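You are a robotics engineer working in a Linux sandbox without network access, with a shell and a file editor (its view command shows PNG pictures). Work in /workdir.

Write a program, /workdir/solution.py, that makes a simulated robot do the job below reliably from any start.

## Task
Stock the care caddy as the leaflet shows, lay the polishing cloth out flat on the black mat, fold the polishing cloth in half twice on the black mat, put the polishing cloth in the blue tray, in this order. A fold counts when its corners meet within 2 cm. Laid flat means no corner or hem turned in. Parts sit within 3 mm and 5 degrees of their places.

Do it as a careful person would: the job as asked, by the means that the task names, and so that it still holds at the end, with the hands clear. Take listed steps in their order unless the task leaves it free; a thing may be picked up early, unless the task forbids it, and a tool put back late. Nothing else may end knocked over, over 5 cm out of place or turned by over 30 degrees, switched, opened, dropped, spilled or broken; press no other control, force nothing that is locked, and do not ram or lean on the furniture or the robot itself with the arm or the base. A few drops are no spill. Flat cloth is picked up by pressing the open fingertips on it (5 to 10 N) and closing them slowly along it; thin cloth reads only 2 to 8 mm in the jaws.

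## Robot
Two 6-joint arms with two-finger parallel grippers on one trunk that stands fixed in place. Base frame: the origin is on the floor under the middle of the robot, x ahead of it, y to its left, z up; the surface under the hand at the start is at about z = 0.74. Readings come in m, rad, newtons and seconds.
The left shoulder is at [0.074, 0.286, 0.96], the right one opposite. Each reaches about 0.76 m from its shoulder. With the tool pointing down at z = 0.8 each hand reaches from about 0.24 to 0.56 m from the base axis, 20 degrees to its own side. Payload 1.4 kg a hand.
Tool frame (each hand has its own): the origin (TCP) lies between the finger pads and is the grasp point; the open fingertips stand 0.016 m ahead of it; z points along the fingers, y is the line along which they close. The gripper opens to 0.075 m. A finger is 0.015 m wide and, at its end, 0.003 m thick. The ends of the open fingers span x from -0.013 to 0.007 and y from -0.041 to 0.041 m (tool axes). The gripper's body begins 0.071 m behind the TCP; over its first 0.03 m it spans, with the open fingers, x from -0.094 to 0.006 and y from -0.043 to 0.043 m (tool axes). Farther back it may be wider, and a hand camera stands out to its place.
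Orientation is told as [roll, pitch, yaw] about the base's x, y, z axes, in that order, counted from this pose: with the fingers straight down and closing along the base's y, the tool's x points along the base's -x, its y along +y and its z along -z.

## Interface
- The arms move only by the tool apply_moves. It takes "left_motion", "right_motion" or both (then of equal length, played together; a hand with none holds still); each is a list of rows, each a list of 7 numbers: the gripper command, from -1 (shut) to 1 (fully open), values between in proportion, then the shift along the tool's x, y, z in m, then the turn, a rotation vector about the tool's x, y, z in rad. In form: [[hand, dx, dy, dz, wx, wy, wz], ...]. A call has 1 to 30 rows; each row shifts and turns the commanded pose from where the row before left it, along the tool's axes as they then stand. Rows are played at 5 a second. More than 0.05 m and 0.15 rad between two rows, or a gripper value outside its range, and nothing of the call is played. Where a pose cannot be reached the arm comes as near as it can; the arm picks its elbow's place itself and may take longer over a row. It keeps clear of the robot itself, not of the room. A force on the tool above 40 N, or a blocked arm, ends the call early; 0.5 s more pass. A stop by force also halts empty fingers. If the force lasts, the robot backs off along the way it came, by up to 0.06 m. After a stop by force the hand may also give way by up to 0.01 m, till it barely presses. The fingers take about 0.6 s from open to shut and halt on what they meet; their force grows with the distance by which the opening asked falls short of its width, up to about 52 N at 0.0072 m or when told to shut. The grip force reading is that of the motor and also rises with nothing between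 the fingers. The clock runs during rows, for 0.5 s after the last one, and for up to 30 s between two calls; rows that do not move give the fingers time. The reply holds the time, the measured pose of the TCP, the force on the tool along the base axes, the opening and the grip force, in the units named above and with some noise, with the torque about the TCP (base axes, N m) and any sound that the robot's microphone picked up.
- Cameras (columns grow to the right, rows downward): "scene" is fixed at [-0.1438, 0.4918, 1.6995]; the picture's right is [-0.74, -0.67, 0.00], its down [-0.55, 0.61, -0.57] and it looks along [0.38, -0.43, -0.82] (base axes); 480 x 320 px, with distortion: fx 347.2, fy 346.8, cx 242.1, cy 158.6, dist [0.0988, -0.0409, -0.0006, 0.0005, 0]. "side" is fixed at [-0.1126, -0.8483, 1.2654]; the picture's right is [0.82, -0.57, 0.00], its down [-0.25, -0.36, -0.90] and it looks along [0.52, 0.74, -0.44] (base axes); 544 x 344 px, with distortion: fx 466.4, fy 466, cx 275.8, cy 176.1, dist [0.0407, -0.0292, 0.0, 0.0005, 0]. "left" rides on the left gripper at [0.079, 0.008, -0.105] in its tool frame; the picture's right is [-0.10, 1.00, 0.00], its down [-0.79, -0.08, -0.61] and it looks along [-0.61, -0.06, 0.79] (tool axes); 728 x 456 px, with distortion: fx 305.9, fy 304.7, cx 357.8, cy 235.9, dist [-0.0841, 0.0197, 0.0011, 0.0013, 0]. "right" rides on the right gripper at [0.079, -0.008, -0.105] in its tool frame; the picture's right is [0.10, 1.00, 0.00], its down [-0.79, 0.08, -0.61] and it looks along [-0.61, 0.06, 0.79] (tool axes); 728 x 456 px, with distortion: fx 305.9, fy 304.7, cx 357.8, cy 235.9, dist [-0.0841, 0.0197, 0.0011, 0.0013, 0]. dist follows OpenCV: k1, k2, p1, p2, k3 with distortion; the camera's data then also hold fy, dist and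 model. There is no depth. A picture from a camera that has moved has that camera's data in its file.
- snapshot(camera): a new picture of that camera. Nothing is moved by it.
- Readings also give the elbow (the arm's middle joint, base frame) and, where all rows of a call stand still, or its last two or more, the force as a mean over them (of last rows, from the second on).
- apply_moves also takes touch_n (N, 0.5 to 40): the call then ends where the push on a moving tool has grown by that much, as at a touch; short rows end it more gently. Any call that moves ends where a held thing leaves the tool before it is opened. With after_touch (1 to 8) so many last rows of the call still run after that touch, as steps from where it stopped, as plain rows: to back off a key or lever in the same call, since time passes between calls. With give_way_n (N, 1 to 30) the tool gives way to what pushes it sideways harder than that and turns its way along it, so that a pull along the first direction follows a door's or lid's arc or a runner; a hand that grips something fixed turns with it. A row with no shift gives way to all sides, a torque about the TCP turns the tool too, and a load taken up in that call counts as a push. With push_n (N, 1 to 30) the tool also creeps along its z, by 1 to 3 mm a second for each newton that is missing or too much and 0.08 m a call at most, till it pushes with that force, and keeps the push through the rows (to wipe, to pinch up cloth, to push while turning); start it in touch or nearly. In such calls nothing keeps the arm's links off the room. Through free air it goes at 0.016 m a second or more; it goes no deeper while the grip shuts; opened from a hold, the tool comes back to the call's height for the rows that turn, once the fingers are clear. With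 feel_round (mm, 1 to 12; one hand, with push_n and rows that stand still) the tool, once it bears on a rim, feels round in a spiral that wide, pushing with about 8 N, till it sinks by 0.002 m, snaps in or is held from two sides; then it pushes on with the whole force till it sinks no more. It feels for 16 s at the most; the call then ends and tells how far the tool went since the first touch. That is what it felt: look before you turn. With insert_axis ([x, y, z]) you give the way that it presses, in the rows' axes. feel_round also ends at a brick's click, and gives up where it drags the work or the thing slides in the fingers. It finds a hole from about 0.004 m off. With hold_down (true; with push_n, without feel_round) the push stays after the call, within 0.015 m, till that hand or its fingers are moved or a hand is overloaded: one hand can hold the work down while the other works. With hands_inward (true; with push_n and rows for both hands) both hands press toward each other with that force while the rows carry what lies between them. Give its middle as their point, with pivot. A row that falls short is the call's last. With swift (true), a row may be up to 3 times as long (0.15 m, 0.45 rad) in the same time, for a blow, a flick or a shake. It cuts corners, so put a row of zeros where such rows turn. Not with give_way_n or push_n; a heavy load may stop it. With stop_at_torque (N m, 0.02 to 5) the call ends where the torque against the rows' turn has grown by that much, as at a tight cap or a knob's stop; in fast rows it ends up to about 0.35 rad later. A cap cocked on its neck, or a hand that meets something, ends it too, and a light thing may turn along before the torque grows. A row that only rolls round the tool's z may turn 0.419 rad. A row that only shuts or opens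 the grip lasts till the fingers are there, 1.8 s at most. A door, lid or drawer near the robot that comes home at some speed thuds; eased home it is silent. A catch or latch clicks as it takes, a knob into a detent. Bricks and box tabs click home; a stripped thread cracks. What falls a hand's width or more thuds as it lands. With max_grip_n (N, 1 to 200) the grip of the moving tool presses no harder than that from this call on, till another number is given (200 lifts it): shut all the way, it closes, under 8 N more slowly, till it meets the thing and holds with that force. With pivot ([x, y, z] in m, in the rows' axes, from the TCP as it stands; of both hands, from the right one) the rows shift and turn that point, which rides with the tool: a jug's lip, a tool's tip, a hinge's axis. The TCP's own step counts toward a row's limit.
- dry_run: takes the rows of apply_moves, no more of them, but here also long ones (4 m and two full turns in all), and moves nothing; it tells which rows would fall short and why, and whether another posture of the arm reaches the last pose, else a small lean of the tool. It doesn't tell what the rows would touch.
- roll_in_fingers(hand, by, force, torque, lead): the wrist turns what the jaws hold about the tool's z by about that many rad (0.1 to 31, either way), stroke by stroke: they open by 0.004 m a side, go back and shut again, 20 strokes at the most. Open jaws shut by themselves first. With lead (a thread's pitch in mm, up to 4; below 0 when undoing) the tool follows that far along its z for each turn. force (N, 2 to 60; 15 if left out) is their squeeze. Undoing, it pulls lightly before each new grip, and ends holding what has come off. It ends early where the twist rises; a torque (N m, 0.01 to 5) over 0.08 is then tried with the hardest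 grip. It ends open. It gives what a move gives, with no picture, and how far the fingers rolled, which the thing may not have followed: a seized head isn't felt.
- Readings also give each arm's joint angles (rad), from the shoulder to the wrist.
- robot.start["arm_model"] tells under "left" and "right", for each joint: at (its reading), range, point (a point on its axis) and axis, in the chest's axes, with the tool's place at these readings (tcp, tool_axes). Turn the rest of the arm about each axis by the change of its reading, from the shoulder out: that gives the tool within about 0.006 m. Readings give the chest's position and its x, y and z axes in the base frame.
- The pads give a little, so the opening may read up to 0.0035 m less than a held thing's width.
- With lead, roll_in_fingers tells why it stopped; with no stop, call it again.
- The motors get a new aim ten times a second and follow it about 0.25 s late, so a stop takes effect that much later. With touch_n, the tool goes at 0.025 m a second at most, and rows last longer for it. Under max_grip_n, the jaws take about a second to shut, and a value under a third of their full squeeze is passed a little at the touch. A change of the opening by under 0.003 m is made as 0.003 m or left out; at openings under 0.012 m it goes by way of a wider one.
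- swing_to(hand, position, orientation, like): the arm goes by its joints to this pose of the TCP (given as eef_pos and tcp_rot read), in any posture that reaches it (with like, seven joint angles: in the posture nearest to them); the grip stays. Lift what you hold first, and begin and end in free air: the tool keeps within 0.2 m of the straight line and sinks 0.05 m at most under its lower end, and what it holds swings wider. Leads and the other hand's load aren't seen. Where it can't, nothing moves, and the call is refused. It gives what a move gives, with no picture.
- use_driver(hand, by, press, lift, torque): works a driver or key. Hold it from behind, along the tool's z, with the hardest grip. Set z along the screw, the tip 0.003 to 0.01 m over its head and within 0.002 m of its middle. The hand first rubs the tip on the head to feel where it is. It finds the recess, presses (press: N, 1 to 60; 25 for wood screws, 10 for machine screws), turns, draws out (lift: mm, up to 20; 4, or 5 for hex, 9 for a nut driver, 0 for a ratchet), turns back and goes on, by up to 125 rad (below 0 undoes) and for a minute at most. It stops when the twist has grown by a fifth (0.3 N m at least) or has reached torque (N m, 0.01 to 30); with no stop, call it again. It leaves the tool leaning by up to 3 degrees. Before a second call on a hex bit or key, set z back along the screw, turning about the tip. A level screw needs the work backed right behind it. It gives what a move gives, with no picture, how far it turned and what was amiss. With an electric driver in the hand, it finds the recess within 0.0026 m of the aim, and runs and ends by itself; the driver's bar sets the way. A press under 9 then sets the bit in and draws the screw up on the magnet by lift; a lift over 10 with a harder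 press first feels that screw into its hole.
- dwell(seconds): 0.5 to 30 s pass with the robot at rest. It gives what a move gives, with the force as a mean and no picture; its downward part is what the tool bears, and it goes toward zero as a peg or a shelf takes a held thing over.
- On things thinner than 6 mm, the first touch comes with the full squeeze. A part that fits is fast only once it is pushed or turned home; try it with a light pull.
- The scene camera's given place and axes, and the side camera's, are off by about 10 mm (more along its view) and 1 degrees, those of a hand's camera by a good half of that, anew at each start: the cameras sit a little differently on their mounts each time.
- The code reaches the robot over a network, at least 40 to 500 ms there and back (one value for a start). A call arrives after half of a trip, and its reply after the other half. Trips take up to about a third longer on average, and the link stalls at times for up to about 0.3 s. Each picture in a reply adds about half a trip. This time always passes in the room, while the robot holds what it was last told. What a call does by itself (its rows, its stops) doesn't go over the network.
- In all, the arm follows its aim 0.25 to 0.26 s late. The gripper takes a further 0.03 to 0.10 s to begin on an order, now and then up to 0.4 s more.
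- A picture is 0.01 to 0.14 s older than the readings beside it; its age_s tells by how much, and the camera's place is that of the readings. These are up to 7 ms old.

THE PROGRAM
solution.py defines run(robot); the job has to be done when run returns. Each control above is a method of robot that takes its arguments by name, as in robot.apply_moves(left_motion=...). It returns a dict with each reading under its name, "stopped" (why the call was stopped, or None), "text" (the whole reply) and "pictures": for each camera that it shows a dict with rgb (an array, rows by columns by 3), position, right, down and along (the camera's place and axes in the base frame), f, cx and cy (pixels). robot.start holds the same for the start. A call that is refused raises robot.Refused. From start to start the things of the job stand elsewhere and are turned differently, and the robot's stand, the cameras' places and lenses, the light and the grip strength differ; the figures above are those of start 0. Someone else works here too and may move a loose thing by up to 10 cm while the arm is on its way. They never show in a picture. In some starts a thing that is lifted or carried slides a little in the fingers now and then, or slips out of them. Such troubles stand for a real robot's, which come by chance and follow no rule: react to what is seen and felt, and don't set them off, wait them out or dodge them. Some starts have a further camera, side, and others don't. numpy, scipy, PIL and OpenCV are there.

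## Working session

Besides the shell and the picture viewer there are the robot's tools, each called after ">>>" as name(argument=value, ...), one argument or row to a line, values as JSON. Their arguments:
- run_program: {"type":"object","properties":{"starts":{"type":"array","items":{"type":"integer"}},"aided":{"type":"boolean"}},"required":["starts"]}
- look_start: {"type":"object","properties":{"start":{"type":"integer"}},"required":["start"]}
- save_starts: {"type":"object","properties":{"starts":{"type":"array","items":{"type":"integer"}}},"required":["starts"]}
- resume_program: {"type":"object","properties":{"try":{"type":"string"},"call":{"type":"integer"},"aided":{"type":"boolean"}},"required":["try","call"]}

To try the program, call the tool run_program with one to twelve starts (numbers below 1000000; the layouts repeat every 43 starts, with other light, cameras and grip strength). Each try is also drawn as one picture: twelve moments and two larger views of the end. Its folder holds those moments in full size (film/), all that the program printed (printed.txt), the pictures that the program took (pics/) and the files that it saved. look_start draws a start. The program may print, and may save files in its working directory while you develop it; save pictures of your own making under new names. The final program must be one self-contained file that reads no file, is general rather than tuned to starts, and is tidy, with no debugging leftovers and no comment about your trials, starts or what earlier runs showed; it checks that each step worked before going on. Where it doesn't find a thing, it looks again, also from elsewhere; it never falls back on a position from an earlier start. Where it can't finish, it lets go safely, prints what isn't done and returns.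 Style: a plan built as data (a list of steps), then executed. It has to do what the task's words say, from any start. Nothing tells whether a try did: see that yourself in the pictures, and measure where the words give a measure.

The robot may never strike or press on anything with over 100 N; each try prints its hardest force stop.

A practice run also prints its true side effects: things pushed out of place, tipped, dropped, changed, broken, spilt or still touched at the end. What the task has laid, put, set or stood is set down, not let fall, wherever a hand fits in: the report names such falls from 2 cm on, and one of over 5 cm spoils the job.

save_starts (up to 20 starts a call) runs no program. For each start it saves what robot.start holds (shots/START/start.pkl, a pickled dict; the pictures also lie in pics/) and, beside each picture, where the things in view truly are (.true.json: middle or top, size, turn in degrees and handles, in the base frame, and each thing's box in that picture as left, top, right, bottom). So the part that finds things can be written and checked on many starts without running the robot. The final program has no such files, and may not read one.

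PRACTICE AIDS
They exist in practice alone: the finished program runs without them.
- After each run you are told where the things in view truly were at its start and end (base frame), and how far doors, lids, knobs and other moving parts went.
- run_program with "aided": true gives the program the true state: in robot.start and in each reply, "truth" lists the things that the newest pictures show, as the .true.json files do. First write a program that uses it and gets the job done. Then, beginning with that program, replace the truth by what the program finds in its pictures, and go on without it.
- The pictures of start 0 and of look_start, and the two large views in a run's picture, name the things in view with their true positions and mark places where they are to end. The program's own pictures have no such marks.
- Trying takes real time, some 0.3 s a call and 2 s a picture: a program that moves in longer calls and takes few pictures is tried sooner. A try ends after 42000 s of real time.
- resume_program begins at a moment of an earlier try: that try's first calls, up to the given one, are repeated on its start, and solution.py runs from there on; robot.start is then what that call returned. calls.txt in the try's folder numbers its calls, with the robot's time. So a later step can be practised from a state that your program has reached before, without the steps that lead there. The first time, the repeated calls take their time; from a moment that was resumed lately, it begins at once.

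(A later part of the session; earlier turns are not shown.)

```bash
cd /workdir && wc -l src/*.py dev/x_tw.py dev/x_w.py dev/x_dev.py dev/hooks.py && cat src/m_plan.py && cat dev/x_tw.py dev/x_w.py
```

```text
   171 src/a_base.py
   187 src/b_motion.py
   202 src/c_view.py
   213 src/d_landmarks.py
   106 src/e_calibration.py
    87 src/e_room.py
   242 src/f_cell.py
   147 src/g_cloth_sight.py
   269 src/h_cloth_hands.py
   153 src/i_part_sight.py
   434 src/j_stocking.py
   287 src/k_spreading.py
   347 src/l_folding.py
    78 src/m_plan.py
    72 dev/x_tw.py
    39 dev/x_w.py
   100 dev/x_dev.py
    48 dev/hooks.py
  3182 total


def always():
    return True


@dataclasses.dataclass
class Step:
    """A step of the job. Each try does the first of its actions whose condition holds, and then looks."""

    name: str
    actions: list
    done: Callable
    tries: int
    look: Callable = always
    put_down: Callable = always
    fall_back: "Step" = None


def make_plan(cell):
    stocking, cloth = Stocking(cell), Folding(cell)
    flat = Step("lay the polishing cloth out flat on the black mat", [(always, cloth.spread)],
                cloth.is_flat, 32, cloth.find, cloth.put_down)
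    return [
        Step("find the black mat, the care caddy and the blue tray", [(always, cell.survey)], lambda: cell.caddy is not None, 2),
        *[Step(f"stand the {part.name} in its hole in the care caddy", [(always, partial(stocking.stock, part))],
               partial(stocking.has_stocked, part), 9, put_down=stocking.put_down) for part in PARTS],
        Step("find the polishing cloth", [(always, cloth.find)], lambda: cloth.quad is not None, 2),
        flat,
        Step("fold the polishing cloth in half", [(cloth.is_flat, cloth.fold_once)],
             cloth.is_halved, 2, cloth.find, cloth.put_down, flat),
        Step("fold the polishing cloth in half again", [(cloth.is_halved, cloth.fold_again), (cloth.may_settle, cloth.settle)],
             cloth.is_quartered, 4, cloth.find, cloth.put_down, flat),
        Step("put the polishing cloth in the blue tray", [(cloth.is_over_tray, cloth.centre_in_tray), (cloth.is_bundle, cloth.put_away)],
             cloth.is_in_tray, 4, cloth.find_in_tray, cloth.put_down, flat),
        Step("draw the hands clear", [(always, cell.withdraw)], cell.is_withdrawn, 2),
    ]


def carry_out(step, mishaps):
    """Tries a step till it is seen to be done; true if it is."""
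    for _ in range(step.tries):
        action = next((action for applies, action in step.actions if applies()), None)
        if step.done() or action is None:
            break
        begin(step)
        try:
            action()
        except mishaps as mishap:
            print(f"{step.name}: {mishap}")
            say('MISHAP', mishap, short_trace() if not isinstance(mishap, Trouble) else '')
            step.put_down()
        tag('over')
        step.look()
        after(step)
    return step.done()


def run(robot):
    cell = Cell(robot)
    plan, mishaps = make_plan(cell), (Trouble, robot.Refused, ValueError, IndexError)
    index, fresh_starts = first_step(plan), 8
    try:
        while index < len(plan):
            step = plan[index]
            if carry_out(step, mishaps):
                index += 1
            elif step.fall_back and fresh_starts:
                index, fresh_starts = plan.index(step.fall_back), fresh_starts - 1
                say('FALL BACK')
            else:
                raise Trouble("a step could not be finished")
    except mishaps as mishap:
        print(f"Stopped, since {mishap}. Not done: " + "; ".join(step.name for step in plan[index:-1]))
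        say('STOPPED', mishap, short_trace())
        with contextlib.suppress(*mishaps):
            plan[index].put_down()
            cell.withdraw()
def scoop_axes(sign, psi, rho): return rolled(tool_axes(psi + sign * math.pi / 2), level(psi), rho)
def upward(axes): return axes[:, 1] * np.sign(axes[2, 1])
def astride2(point, axes, width): return with_tips_at(point + (width / 2 + 0.003) * upward(axes), axes)
def scoop_poses(target, inward, axes, jaws=0.045, depth=0.028, sink=0.003):
    flat = upward(axes) * [1, 1, 0]; first = target - jaws * flat
    back = max((first - target) @ inward + depth + 0.02, 0.02)
    way = [astride2(first - (back + 0.008) * inward + 0.04 * UP, axes, jaws), astride2(first - back * inward, axes, jaws)]
    widths = np.linspace(jaws, 0, 8)
    return way, [astride2(target - w * flat - sink * UP, axes, w) for w in widths], widths
def scoop(h, plans, jaws=0.045):
    cell = h.cell
    cell.travel({s: plans[s][0][0] if s in plans else cell.home(s) for s in SIDES}, dict.fromkeys(plans, jaws))
    cell.move({s: p[0][1] for s, p in plans.items()}, speed=0.12, rest=1); see(h, plans, 'before')
    cell.move({s: p[1][0] for s, p in plans.items()}, speed=0.06, rest=1); say('   in', *[(I(cell.tips(s) - tips_of(p[1][0])), h.hands[s].force.round(1)) for s, p in plans.items()])
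    cell.rig.play({s: [(cell.arms[s].reading_for(pose), grip_for(w)) for pose, w in zip(p[1], p[2])] for s, p in plans.items()})
    cell.set_grips(dict.fromkeys(plans, -1.0)); see(h, plans, 'shut')
    return all(h.holds(s) for s in plans)
SEE = True
def see(h, sides, name):
    if SEE is not True and name not in SEE: return
    t = _STATE.get('tag'); tag('st ' + name); [h.cell.look(s) for s in sides]; tag(t); k = corners(); o = np.mean([h.cell.tips(s) for s in sides], axis=0)
    say('   ST', name, *[f'{i}:' + I(k[i] - at_height(o, MAT_Z)) for i in range(4)], 'z', I(o[2] - MAT_Z), 'w', I([h.hands[s].width*10 for s in sides]))
def rehang_team(h, corners_, inset=(0.022, 0.024), depth=0.026, xe=None, LAY=None):
    cell = h.cell; right, left = corners_; along = unit(left - right); ahead = np.cross(along, UP); yaw = heading(ahead)
    targets = {'left': left - inset[0] * along + depth * ahead, 'right': right + inset[1] * along + depth * ahead}
    span = apart(*targets.values()); low = (targets['left'] + targets['right']) / 2
    end = np.array([xe or max(h.middle[0] - 0.09, 0.37), np.clip(0.0, h.middle[1] - 0.06, h.middle[1] + 0.1), MAT_Z])
    LAY = LAY or [(0.2, 0.175), (0.2, 0.135), (0.125, 0.105), (0.07, 0.065), (0.03, 0.03), (0.0, 0.011)]
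    stations = [(low + [b, 0, r], yaw) for b, r in ((0.005, 0.04), (0.04, 0.10), (0.09, 0.165))] + [(end + [b, 0, r], 0.0) for b, r in LAY]
    tracks = {}
    for side, hand in h.hands.items():
        tracks[side] = []
        for psi, rho in itertools.product(np.radians([30, 40, 50, 60]), np.radians([58, 50, 42])):
            axes = scoop_axes(hand.sign, yaw - hand.sign * psi, rho); plan = scoop_poses(targets[side], ahead, axes, depth=depth)
            poses = [plan[0][1], plan[1][-1]] + [with_tips_at(p + hand.sign * span / 2 * level(a + math.pi / 2), rot((a - yaw) * UP) @ axes) for p, a in stations]
            if min(cell.room_at(side, np.array(plan[0]), 0.045).min(), cell.room_at(side, np.array(poses[1:]), 0.01).min()) > 0.002:
                t = Track(side, Grasp(targets[side], ahead), psi + 2 * (1.02 - rho), poses); t.plan, t.name = plan, (round(math.degrees(psi)), round(math.degrees(rho))); tracks[side].append(t)
    return h.teams(tracks, 6), tracks
def rehang(h, **k):
    cell = h.cell; teams, _ = rehang_team(h, near_ends(h), **k)
    team = h.pick(teams); say('   team', [t.name for t in team])
    if not scoop(h, {t.side: t.plan for t in team}): return say('EMPTY')
    h.carry({t.side: t.poses[2:6] for t in team}); see(h, SIDES, 'hang')
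    h.carry({t.side: t.poses[6:] for t in team}); see(h, SIDES, 'laid')
    h.let_slip(SIDES, level(math.pi) + 0.05 * UP, 0.04)
def flip_plan(h, right, left, inset=0.024, depth=0.024, short=0.0, high=0.65):
    cell = h.cell; along = unit(left - right); ahead = np.cross(along, UP); yaw = heading(ahead)
    target, goal = left - inset * along + depth * ahead, right + (inset + short) * along + depth * ahead
    for psi, rho in itertools.product(np.radians([60, 50, 70]), np.radians([58, 50, 42])):
        axes = scoop_axes(1, yaw - psi, rho); plan = scoop_poses(target, ahead, axes, depth=depth)
        if cell.room_at('left', np.array(plan[0]), 0.045).min() > 0.002: break
    else: raise Hindered('no scoop')
    way, turns, r = [], [], apart(target, goal) / 2
    for a in np.radians([20, 40, 60, 80, 100, 120, 140, 155, 168, 180]):
        p = (target + goal) / 2 + r * (math.cos(a) * along + high * math.sin(a) * UP) + 0.012 * UP
        ts = np.arange(min(a + 0.3, 1.4), -0.1, -0.05); poses = with_tips_at(p, rot(np.outer(ts, ahead)) @ axes)
        ok = cell.room_at('left', poses, 0.02) > 0.003
        if not ok.any(): raise Hindered('no way')
        way.append(poses[np.argmax(ok)]); turns.append(round(math.degrees(ts[np.argmax(ok)])))
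    return plan, way, along, (round(math.degrees(psi)), round(math.degrees(rho)), turns)
def flip(h, **k):
    plan, way, along, name = flip_plan(h, *near_ends(h), **k); say('   flip', name)
    if not scoop(h, {'left': plan}): return say('EMPTY')
    h.carry({'left': way}, 0.12); see(h, ['left'], 'placed')
    h.let_slip(['left'], -along, 0.04)
def near_ends(h):
    o = h.seen.outline; x0 = o[:, 0].min(); close = o[o[:, 0] < x0 + 0.045]; lo, hi = close[:, 1].min(), close[:, 1].max()
    edge = close[(close[:, 1] > lo + 0.2 * (hi - lo)) & (close[:, 1] < hi - 0.2 * (hi - lo))]
    slope, _ = np.polyfit(edge[:, 1], edge[:, 0], 1); along, mid = unit([slope, 1, 0]), edge.mean(axis=0); ahead = np.cross(along, UP)
    aside = (o - mid)[np.abs((o - mid) @ ahead - 0.02) < 0.012] @ along
    ends = [at_height(mid + a * along, MAT_Z) for a in (aside.min(), aside.max())]; say('   ends', I(np.array(ends)), 'quad', I(h.quad.corners[[0, 3], :2]))
    return ends
class Late(BaseException): pass
LIMIT, WATCH = 5400, ['pinched', 'far']
START = int(os.getcwd().split('start')[-1])
def clock():
    if time.time() - _STATE['t0'] > LIMIT: raise Late()
_begin = begin
def begin(step):
    if not step.name.endswith('again'): clock()
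    _begin(step)
def layers():
    k = corners(); o = np.argsort(k[:, 1]); pairs = [(a, b) for a in sorted(o[:2]) for b in o[2:] if (a - b) % 2]
    return np.array(sorted(pairs, key=lambda p: k[list(p), 2].sum()))
def begin_try(h): pass
def pressed(h, sides):
    tag('x pressed'); c = h.cell
    inside = h.edge_beyond(sides[0], level(h.quad.yaw)) if h.quad.box.min() < 0.2 else c.look(sides[0]) and 0
    _STATE['before'] = corners(), {s: c.pose(s) for s in sides}, {s: h.hands[s].force[2] for s in sides}, inside; tag('do')
_stage = stage
def stage(h, sides, name):
    if name != 'hems': return _stage(h, sides, name)
    c = h.cell; tag('x shut'); c.look(sides[0]); tag('do'); k1, p1, f, _ = _STATE['before']; k2 = corners(); ahead = level(h.quad.yaw)
    for s in sides:
        o = np.argsort(-h.hands[s].sign * k1[:, 1])[:2]; o = o[np.argsort(k1[o, 0])]; slid = (c.pose(s) - p1[s])[:3, 3]
        say('HEM', s[0], f"W {h.HEM_WIDTH*1000:.0f} F {f[s]:.1f} w {h.hands[s].width*1000:.1f} in {I(((k2 - k1)[o] - slid) @ ahead * [1, -1])} tails {I((k2[o] - c.tips(s)) @ ahead)} slid {I(slid[:2])} tilt {p1[s][2,1]*1000:.0f}")
_both0 = Folding.has_both_hems
def _both(h, side, ahead):
    c, left = h.cell, np.cross(UP, ahead); k1, p1, f, inside = _STATE['before']; p1 = p1[side]; tag('x shut'); c.look(side); tag('do')
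    k2, p2, w = corners(), c.pose(side), h.hands[side].width; ids = layers(); slid = (p2 - p1)[:3, 3]
    if ids.shape == (2, 2):
        came = ((k2 - k1 - slid) @ left)[ids] * [1, -1]
        say('TRY', 'NF' if h.NEAR_FIRST else 'FF', side[0], f"lean {math.degrees(math.acos(-p1[2, 2])):.0f} W {h.FAR_WIDTH*1000:.0f} in {inside*1000:.0f} F {f[side]:.0f} tilt {p1[2,1]*1000:.0f},{p2[2,1]*1000:.0f} slid {I(slid[:2])} | w {w*1000:.1f} came {I(came)} |",
        'spans', I((k1[ids[:, 1]] - k1[ids[:, 0]]) @ left), 'tails', I(((k2 - tips_of(p2)) @ left)[ids]))
    return _both0(h, side, ahead)
Folding.has_both_hems = _both
_run2 = _run
def _run(robot):
    try: _run2(robot)
    except Late: say('LATE')
def peel(h, look): h.folded = True; h.lift(); look('S')
```

```bash
cd /workdir && cat src/l_folding.py
```

```text
def rolled(axes, toward, roll):
    """These axes, tipped so that the fingers point that way by this angle, or by each of several."""
    return rot(np.multiply.outer(roll, np.cross(toward, UP))) @ axes


class Folding(Spreading):
    """Folding the flat cloth twice, and putting it away."""

    # The way of the fingers as they lay the doubled cloth down, as (distance before the end, height, roll).
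    LAYING = [(0.215, 0.18, 0.35), (0.215, 0.14, 0.7), (0.13, 0.11, 0.7), (0.07, 0.07, 0.6), (0.03, 0.032, 0.5), (0.0, 0.012, 0.4)]
    HEMS, HEM_WIDTH, HEM_INSET = {"left": [2, 3], "right": [0, 1]}, 0.038, 0.017
    HEEL, ASIDE, HALF = FINGER_TIP[0], 0.96, 0.141
    FAR_WIDTH, FAR_INSET, FAR_FORCE, FAR_LEAN, FAR_TRIES = 0.063, 0.016, 9.0, 2, 2
    NEAR_FIRST, NEAR_WIDTH, NEAR_LIFT, AT, RUN, HIGH = True, 0.038, 0.022, 0.55, 0.04, 0.075
    FOLD_INSET, BELOW, HEM_LEAN = 0.011, 0.004, 0.15
    EDGE_ROLL, JAWS, NEAREST = 1.05, 0.045, 0.325

    def __init__(self, cell):
        super().__init__(cell)
        self.settled = 0

    def is_halved(self):
        quad = self.quad
        return self.on_mat() and quad.fill > 0.94 and quad.dent < 0.008 and 0.13 < quad.box.min() < 0.156 and 0.275 < quad.size[1] < 0.3

    def is_bundle(self):
        """Whether the cloth has about the shape that two folds give it."""
        return 0.015 < self.seen.area < 0.024 and self.quad.fill > 0.78 and self.quad.box.max() < 0.18

    def is_neat(self):
        """Whether its layers still lie on one another as they were folded."""
        return self.is_bundle() and self.seen.area > 0.02 and self.quad.fill > 0.915 and self.quad.box.max() < 0.162 and self.seen.ruffle < 0.02

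    def is_quartered(self):
        seen, quad = self.seen, self.quad
        return self.is_bundle() and self.on_mat() and seen.area > 0.0208 and quad.fill > 0.935 and quad.dent < 0.009 and quad.box.max() < 0.158 and seen.ruffle < 0.02

    def in_tray_axes(self, points):
        return apply(inverse(level_frame(self.cell.tray.place)), points)[..., :2]

    def is_over_tray(self):
        return self.is_bundle() and np.abs(self.in_tray_axes(self.seen.middle)).max() < 0.07

    def is_in_tray(self):
        return self.is_neat() and np.abs(self.in_tray_axes(self.seen.outline)).max() < Tray.half[0] + 0.003

    def edge_middle(self, side, near, inward):
        """The middle of the cloth's edge near a point, from a close picture."""
        cloth, across = self.close_up(side, near + 0.04 * inward, 0.2), np.cross(UP, inward)
        offsets = cloth.outline[cloth.free] - near
        depth, aside = offsets @ inward, offsets @ across
        edge = (np.abs(aside) < 0.045) & (np.abs(depth) < 0.045)
        start = np.median(depth[edge]) if edge.sum() > 10 else np.nan
        ends = [(np.abs(depth - start - 0.05) < 0.028) & (sign * aside > 0.03) for sign in (-1, 1)]
        if min(end.sum() for end in ends) < 15:
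            raise Hindered("the cloth is not where it was seen")
        right, left = [np.polyfit(depth[end] - start, aside[end], 1)[1] for end in ends]
        return at_height(near + start * inward + (left + right) / 2 * across, MAT_Z)

    def let_slip(self, sides, way, wipe=0.038):
        """Opens the fingers a little, and draws them off the cloth's edge so that they lay it flat."""
        self.cell.set_grips(dict.fromkeys(sides, grip_for(0.018)), 3)
        self.cell.shift(dict.fromkeys(sides, wipe * way), speed=0.06)
        self.lift_off(sides)

    def hem_tracks(self, side, hem):
        """Tracks on which a hand lifts the cloth by the middle of a side hem, and lays it down square to the robot."""
        cell, quad, sign = self.cell, self.quad, self.hands[side].sign
        inward = level(quad.yaw - sign * math.pi / 2)
        point = at_height(hem + self.HEM_INSET * inward, MAT_Z)
        end = np.array([max(self.middle[0] - 0.16, self.NEAREST), self.best_place()[1] + sign * (apart(point, quad.middle) + 0.005), MAT_Z])
        stations = [(point + rise * UP, quad.yaw, 0.0) for rise in (0.07, 0.13, 0.18)]
        stations += [(end + [back, 0, rise], 0.0, roll) for back, rise, roll in self.LAYING]
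        tracks = []
        for askew, lean in itertools.product((0.0, 0.2, 0.4), (self.HEM_LEAN, 0.27, 0.0)):
            turn = -sign * (math.pi / 2 - askew)
            first = with_tips_at(point, tool_axes(quad.yaw + turn, lean))
            if cell.room_at(side, first, self.HEM_WIDTH) > 0.002:
                poses = [cell.leaning(side, spot, rolled(tool_axes(yaw + turn, lean), level(0.0), roll), width=0.01) for spot, yaw, roll in stations]
                if not any(pose is None for pose in poses):
                    tracks.append(Track(side, Grasp(point, inward), 3 * askew + abs(lean - self.HEM_LEAN), [first] + poses))
        return tracks

    def pinch_hems(self, tracks):
        """Each hand pinches its hem in the middle; one that misses tries again."""
        self.hover({track.side: track.poses[0] for track in tracks}, self.HEM_WIDTH, 0.11)
        for _ in range(3):
            poses = {}
            for track in tracks:
                middle = self.edge_middle(track.side, track.grasp.point, track.grasp.inward)
                poses[track.side] = with_tips_at(middle + self.HEM_INSET * track.grasp.inward, track.poses[0][:3, :3])
            self.press(poses, self.FORCE)
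            pressed(self, list(poses))
            self.gather(poses, self.HEM_WIDTH)
            stage(self, list(poses), 'hems')
            held = self.take_up(poses, 0.022)
            tracks = [track for track in tracks if track.side not in held]
            if not tracks:
                return
            self.cell.move({track.side: self.cell.above(track.side, track.poses[0], 0.09) for track in tracks},
                           {track.side: grip_for(self.HEM_WIDTH) for track in tracks}, rest=2)
        raise Hindered("the cloth did not come up in the fingers")

    def fold_once(self):
        """Both hands lift the cloth by the middles of its side hems, and lay it down with the fold toward the robot."""
        team = self.pick(self.teams({side: self.hem_tracks(side, self.quad.corners[self.HEMS[side]].mean(axis=0)) for side in SIDES}, 8))
        self.pinch_hems(team)
        self.folded, self.settled, self.spent, self.areas = True, 0, [], []
        spare = (apart(*[self.cell.tips(side) for side in SIDES]) - apart(*[track.grasp.point for track in team])) / 2
        stage(self, SIDES, 'pinched')
        self.carry({track.side: [shifted(pose, -spare * track.grasp.inward) for pose in track.poses[1:]] for track in team})
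        stage(self, SIDES, 'lay9')
        self.let_slip(SIDES, level(math.pi))

    def tilted(self, points, inward, roll, leans=(0.17, 0.35, 0.0, 0.52, -0.17), width=0.02):
        """The left hand's axes, rolled toward inward by as nearly this much as it can, with which it can be at all these points."""
        changes, leans = np.radians(np.arange(-45, 61, 5)), np.array(leans)
        axes = np.array([rolled(tool_axes(heading(inward) + math.pi / 2, lean), inward, roll + changes) for lean in leans])
        fitting = np.all([self.cell.room_at("left", with_tips_at(point, axes), width) > 0.003 for point in np.atleast_2d(points)], axis=0)
        if not fitting.any():
            raise Hindered("the hands cannot get at the cloth there")
        costs = np.abs(changes) + 0.6 * np.abs(leans - leans[0])[:, None]
        return axes[fitting][np.argmin(costs[fitting])]

    @staticmethod
    def astride(edge, axes, width):
        """The pose with these axes whose lower fingertip is at this point."""
        return with_tips_at(edge - (width / 2 + 0.003) * axes[:, 1], axes)

    def edge_beyond(self, side, ahead):
        """How far the cloth's far edge lies beyond the fingers' heels, as they stand on it or next to it."""
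        heel = apply(self.cell.pose(side), self.HEEL)
        cloth = Footprint([self.cell.look(side)], heel, 0.07, heel[2], step=0.0005)
        depth, aside = (cloth.outline[cloth.free] - heel).dot(np.column_stack([ahead, np.cross(UP, ahead)])).T
        near = (np.abs(aside) < 0.05) & (np.abs(depth - 0.01) < 0.035)
        if near.sum() < 30:
            raise Hindered("the cloth is not where it was seen")
        return np.percentile(depth[near], 30)

    def stand_on_edge(self, side, pose, ahead):
        """Sets the fingers down lightly, again and again till their heels stand just inside the edge and in line with the pose."""
        cell, left, aim = self.cell, np.cross(UP, ahead), pose
        for _ in range(4):
            cell.move({side: [raised(aim, 0.022), raised(aim, -0.005)]}, speed=0.1, rest=1)
            heel = apply(cell.pose(side), self.HEEL)
            tag('edge')
            deep, aside = self.edge_beyond(side, ahead) - self.FAR_INSET, (heel - apply(pose, self.HEEL)) @ left
            tag('do')
            say('   stand deep', I(deep * 10), 'aside', I(aside * 10), 'z', I(10 * (heel[2] - MAT_Z)), 'F', self.hands[side].force.round(1))
            if self.hands[side].force[2] < 2 and heel[2] > MAT_Z + 0.0042:
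                aim = raised(aim, -0.004)
            elif abs(deep) < 0.004 and abs(aside) < 0.003:
                break
            else:
                aim = shifted(aim, 0.6 * (deep * ahead - aside * left))

    def far_pose(self, side, edge, ahead):
        """The least leaning pose whose fingers stand on the far hems at this point of the edge, or None if it is out of reach."""
        heel, beyond = edge - (self.FAR_INSET + 0.002) * ahead, 0.012 * (level(self.cell.radial(side, edge)) + UP)
        poses = [frame(axes, heel - axes @ self.HEEL) for axes in tool_axes(heading(ahead), np.radians(np.arange(self.FAR_LEAN, 43, 2)))]
        return next((pose for pose in poses if self.cell.room_at(side, shifted(pose, beyond), self.FAR_WIDTH) > 0.002), None)

    def far_middle(self, view, far, ahead):
        """The middle of the halved cloth's far edge, as a picture shows it."""
        cloth, left = self.footprint([view], far - 0.04 * ahead, 0.2), np.cross(UP, ahead)
        beyond, aside = (cloth.outline[cloth.free] - far).dot(np.column_stack([ahead, left])).T
        edge = (np.abs(aside) < 0.06) & (np.abs(beyond) < 0.045)
        start = np.percentile(beyond[edge], 35) if edge.sum() > 10 else np.nan
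        ends = {sign: (np.abs(start - beyond - 0.032) < 0.016) & (sign * aside > 0.11) for sign in (-1, 1)}
        middles = [np.median(aside[end]) - sign * self.HALF for sign, end in ends.items() if end.sum() > 12]
        say('   far', I(start), 'middles', I(np.array(middles)))
        if not middles:
            raise Hindered("the cloth is not where it was seen")
        return far + start * ahead + np.mean(middles) * left

    def has_both_hems(self, side, ahead):
        return self.hands[side].width > self.ONE_LAYER

    def pinch_far_hems(self, side, far, ahead):
        """Pinches both layers' hems by their middle; a pinch that did not gather them evenly is undone and made anew."""
        cell = self.cell
        for _ in range(self.FAR_TRIES):
            begin_try(self)
            cell.move({side: cell.above(side, with_tips_at(far + 0.01 * ahead, tool_axes(heading(ahead), 0.05)), 0.095)}, {side: grip_for(self.FAR_WIDTH)}, rest=1)
            tag('st hover')
            view = self.view_of_mat(side)
            tag('do')
            far = self.far_middle(view, far, ahead)
            pose = self.far_pose(side, far, ahead)
            if pose is None:
                raise Hindered("the hands cannot get at the cloth there")
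            pose = pose @ view.mount @ inverse(view.pose) @ view.tool
            self.stand_on_edge(side, pose, ahead)
            self.bear({side: pose}, self.FAR_FORCE)
            pressed(self, [side])
            self.gather([side], self.FAR_WIDTH)
            here = {side: frame(pose[:3, :3], cell.pose(side)[:3, 3])}
            if self.has_both_hems(side, ahead) and self.take_up(here, 0.016):
                stage(self, [side], 'far')
                return
            self.ungather([side], self.FAR_WIDTH)
            cell.move({side: raised(here[side], 0.02)}, speed=0.12)
        raise Hindered("the cloth's hems did not come up evenly in the fingers")

    def pinch_fold(self, side, near, ahead):
        """Pinches the fold by its middle, and leaves a little more to the half that will lie below."""
        cell, left, axes = self.cell, np.cross(UP, ahead), tool_axes(heading(ahead), 0.22)
        for _ in range(3):
            cell.move({side: with_tips_at(near + 0.065 * UP, axes)}, {side: grip_for(self.NEAR_WIDTH)}, rest=1)
            tag('st near')
            cloth = self.close_up(side, near + 0.06 * ahead, 0.2)
            tag('do')
            ends = [self.tip_in(cloth, near + 0.03 * ahead + sign * 0.135 * left, sign * left - ahead, 0.07) for sign in (-1, 1)]
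            middle = np.mean(ends, axis=0)
            depth, aside = (cloth.outline[cloth.free] - middle).dot(np.column_stack([ahead, left])).T
            edge = np.min(depth[np.abs(aside) < 0.04], initial=0.0)
            edge = np.median(depth[(np.abs(np.abs(aside) - 0.025) < 0.012) & (depth < edge + 0.03)])
            say('   near', I(middle - near), 'edge', I(edge), 'ends', I(apart(*ends)), I(ends[1] - ends[0]), 'hand', I(cell.tips(other_side(side)) - middle))
            point = at_height(middle + (edge + self.FOLD_INSET) * ahead + self.hands[side].sign * self.BELOW * left, MAT_Z)
            if self.pinch({side: with_tips_at(point, axes)}, self.NEAR_WIDTH, self.FORCE, 0.018):
                return
        raise Hindered("the cloth did not come up in the fingers")

    def fold_again(self):
        """Both hands lift the halved cloth by the middles of its long edges, and lay it down with the new fold toward the tray."""
        cell, yaw = self.cell, self.quad.yaw
        far, near = [at_height(self.quad.corners[ends].mean(axis=0), MAT_Z) for ends in ([1, 2], [0, 3])]
        far_side, near_side = SIDES if far[1] > -0.005 else SIDES[::-1]
        first = near_side if self.NEAR_FIRST else far_side
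        ahead, outward = level(yaw), level(yaw + self.hands[first].sign * math.pi / 2)
        if self.NEAR_FIRST:
            cell.travel({near_side: cell.stance(near_side, near + 0.1 * UP, yaw), far_side: cell.stance(far_side, far + [-0.04, 0, 0.16] - 0.2 * outward, yaw)},
                        {far_side: self.FAR_WIDTH, near_side: self.NEAR_WIDTH})
            self.pinch_fold(near_side, near, ahead)
            cell.move({first: with_tips_at(at_height(cell.tips(first), MAT_Z + self.NEAR_LIFT), rolled(tool_axes(yaw, 0.12), -outward, self.ASIDE))}, speed=0.1, rest=1)
            stage(self, [far_side], 'pinched')
            self.pinch_far_hems(far_side, far - 0.005 * ahead, ahead)
        else:
            cell.travel({first: cell.stance(first, far - 0.03 * ahead + 0.1 * UP, yaw), near_side: cell.stance(near_side, near + [0.03, 0, 0.16] - 0.18 * outward, yaw)},
                        {first: self.FAR_WIDTH, near_side: self.NEAR_WIDTH})
            self.pinch_far_hems(first, far, ahead)
            cell.move({first: with_tips_at(at_height(cell.tips(first), MAT_Z + 0.018), rolled(tool_axes(yaw, 0.12), -outward, self.ASIDE))}, speed=0.1, rest=1)
            self.pinch_fold(near_side, near, ahead)
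        self.lay_over(far_side, near_side, self.ASIDE * (first == "right"))

    def lay_over(self, far_side, near_side, roll):
        """Lifts the cloth, with the hands rolled so that the right one is upright, and lays it down toward the left."""
        cell, left = self.cell, level(math.pi / 2)
        middle, span = np.mean([cell.tips(side) for side in SIDES], axis=0), cell.tips(far_side) - cell.tips(near_side)
        end = at_height([middle[0], np.clip(0.1, self.middle[1] - 0.01, self.middle[1] + 0.125)], MAT_Z)
        stations = [(at_height(middle, MAT_Z + rise), share) for rise, share in ((0.07, 0.0), (0.13, 0.2), (0.175, 0.7))]
        stations += [(end - min(back, 0.2) * left + rise * UP, 1.0) for back, rise, _ in self.LAYING]
        ways = {}
        for side, sign in ((far_side, 1), (near_side, -1)):
            half = sign * (apart(span, np.zeros(3)) - 0.002) / 2
            ways[side] = [cell.leaning(side, point + half * level((1 - share) * heading(span)),
                                       rolled(rot(-share * self.quad.yaw * UP) @ cell.pose(side)[:3, :3], -left, share * roll), width=0.01) for point, share in stations]
        if any(pose is None for way in ways.values() for pose in way):
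            raise Hindered("the hands cannot get at the cloth there")
        self.carry({side: way[:3] for side, way in ways.items()})
        stage(self, ['right', 'left'], 'lay3')
        self.carry({side: way[3:] for side, way in ways.items()})
        stage(self, ['right', 'left'], 'lay9')
        self.let_slip(SIDES, left)

    def take_edge(self, edge, inward):
        """Slides the left hand's lower finger under the folded cloth's rounded edge, while the other comes straight down on it."""
        cell = self.cell
        axes = self.tilted([edge + depth * inward + 0.022 * UP for depth in (-0.01, 0.025)], inward, self.EDGE_ROLL, width=self.JAWS)
        over, before = [self.astride(edge - back * inward + rise * UP, axes, self.JAWS) for back, rise in ((0.03, 0.04), (0.02, 0.0))]
        cell.travel({"left": over}, {"left": self.JAWS})
        cell.move({"left": before}, speed=0.12, rest=1)
        slant, widths = abs(axes[:, 1] @ inward), np.linspace(self.JAWS, 0, 8)
        poses = [self.astride(edge + (0.032 - slant * width) * inward - 0.002 * UP, axes, width) for width in widths]
        cell.move({"left": poses[0]}, speed=0.06, rest=1)
        cell.rig.play({"left": [(cell.arms["left"].reading_for(pose), grip_for(width)) for pose, width in zip(poses, widths)]})
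        cell.set_grips({"left": -1.0})
        if not self.holds("left"):
            cell.move({"left": over}, {"left": grip_for(self.JAWS)})
            raise Hindered("the cloth's edge did not come between the fingers")

    def sight_fold(self, share):
        """The point that far along the second fold from its near end, from a close picture, and the way into the cloth."""
        quad = self.quad
        inward, near = level(quad.yaw - math.pi / 2), at_height(quad.corners[3] + share * (quad.corners[2] - quad.corners[3]), MAT_Z)
        self.hover({"left": with_tips_at(near + 0.01 * UP, self.tilted(near + 0.01 * UP, inward, 0.0))}, 0.07, 0.09)
        cloth = self.close_up("left", near, 0.12)
        depth, aside = (cloth.outline[cloth.free] - near).dot(np.column_stack([inward, np.cross(UP, inward)])).T
        edge = (np.abs(aside) < 0.025) & (np.abs(depth) < 0.04)
        if edge.sum() < 15:
            raise Hindered("the cloth is not where it was seen")
        say('   fold at', I(np.median(depth[edge])))
        return near + np.median(depth[edge]) * inward, inward

    def may_settle(self):
        return self.is_bundle() and self.quad.fill > 0.88 and not self.settled and self.room_to_draw() > 0.025

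    def room_to_draw(self):
        return min(self.RUN, self.middle[1] + MAT_HALF[1] - 0.008 - self.seen.outline[:, 1].max())

    def settle(self):
        """Lifts the folded cloth by its second fold and draws it along, which pulls its layers straight."""
        self.settled += 1
        fold, inward = self.sight_fold(self.AT)
        end = fold + (0.028 - self.room_to_draw()) * inward
        stations = [(fold + 0.03 * inward + 0.04 * UP, 0.9), (fold + 0.045 * inward + self.HIGH * UP, 0.7), (end + 0.02 * inward + 0.045 * UP, 0.8)]
        way = [with_tips_at(point, self.tilted(point, inward, roll)) for point, roll in stations]
        axes = self.tilted([end + 0.012 * UP, end - 0.045 * inward + 0.016 * UP], inward, self.EDGE_ROLL)
        self.take_edge(fold, inward)
        self.carry({"left": way + [with_tips_at(end + 0.009 * UP, axes)]}, 0.1)
        stage(self, ['left'], 'settled')
        self.let_slip(["left"], -inward + 0.1 * UP, 0.042)

    def find_tray(self):
        view = self.cell.look_at("left", self.cell.tray.place, 0.04, 0.26)
        self.cell.tray = self.cell.find(Tray, "left", [view], ndimage.binary_dilation(view.cached(clothiness) > 0.7, iterations=4))
        return view

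    def find_in_tray(self):
        view = self.find_tray()
        self.seen = self.look_round(at_height(self.cell.tray.place, MAT_Z), [view])
        if self.seen.area < 0.006 or not self.seen.free.all():
            return self.find()
        self.quad = Quad(self.seen)

    def centre_in_tray(self):
        middle = at_height(self.cell.tray.place, MAT_Z)
        off = (self.seen.middle - middle) * [1, 1, 0]
        self.drag(["left"], self.seen.middle - 0.035 * unit(off), -off)

    def put_away(self):
        """The left hand takes the folded cloth by its second fold, and draws it over the rim into the tray."""
        cell = self.cell
        self.find_tray()
        fold, inward = self.sight_fold(0.5)
        along = level(wrap(cell.tray.place[2], math.pi / 2) + math.pi / 2)
        end = at_height(cell.tray.place, MAT_Z) + 0.06 * along
        stations = [(fold + 0.02 * inward + 0.045 * UP, inward, 0.9)] + [(end - back * along + rise * UP, -along, roll) for back, rise, roll in (
            (0.15, 0.055, 0.6), (0.05, 0.05, 0.3), (0.0, 0.03, 0.2), (0.0, 0.018, 0.2))]
        way = [with_tips_at(point, self.tilted(point, toward, roll)) for point, toward, roll in stations]
        self.take_edge(fold, inward)
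        self.carry({"left": way[:2]}, 0.1)
        self.carry({"left": way[2:]}, 0.1)
        cell.set_grips({"left": grip_for(0.03)}, 3)
        self.lift_off(["left"])
```

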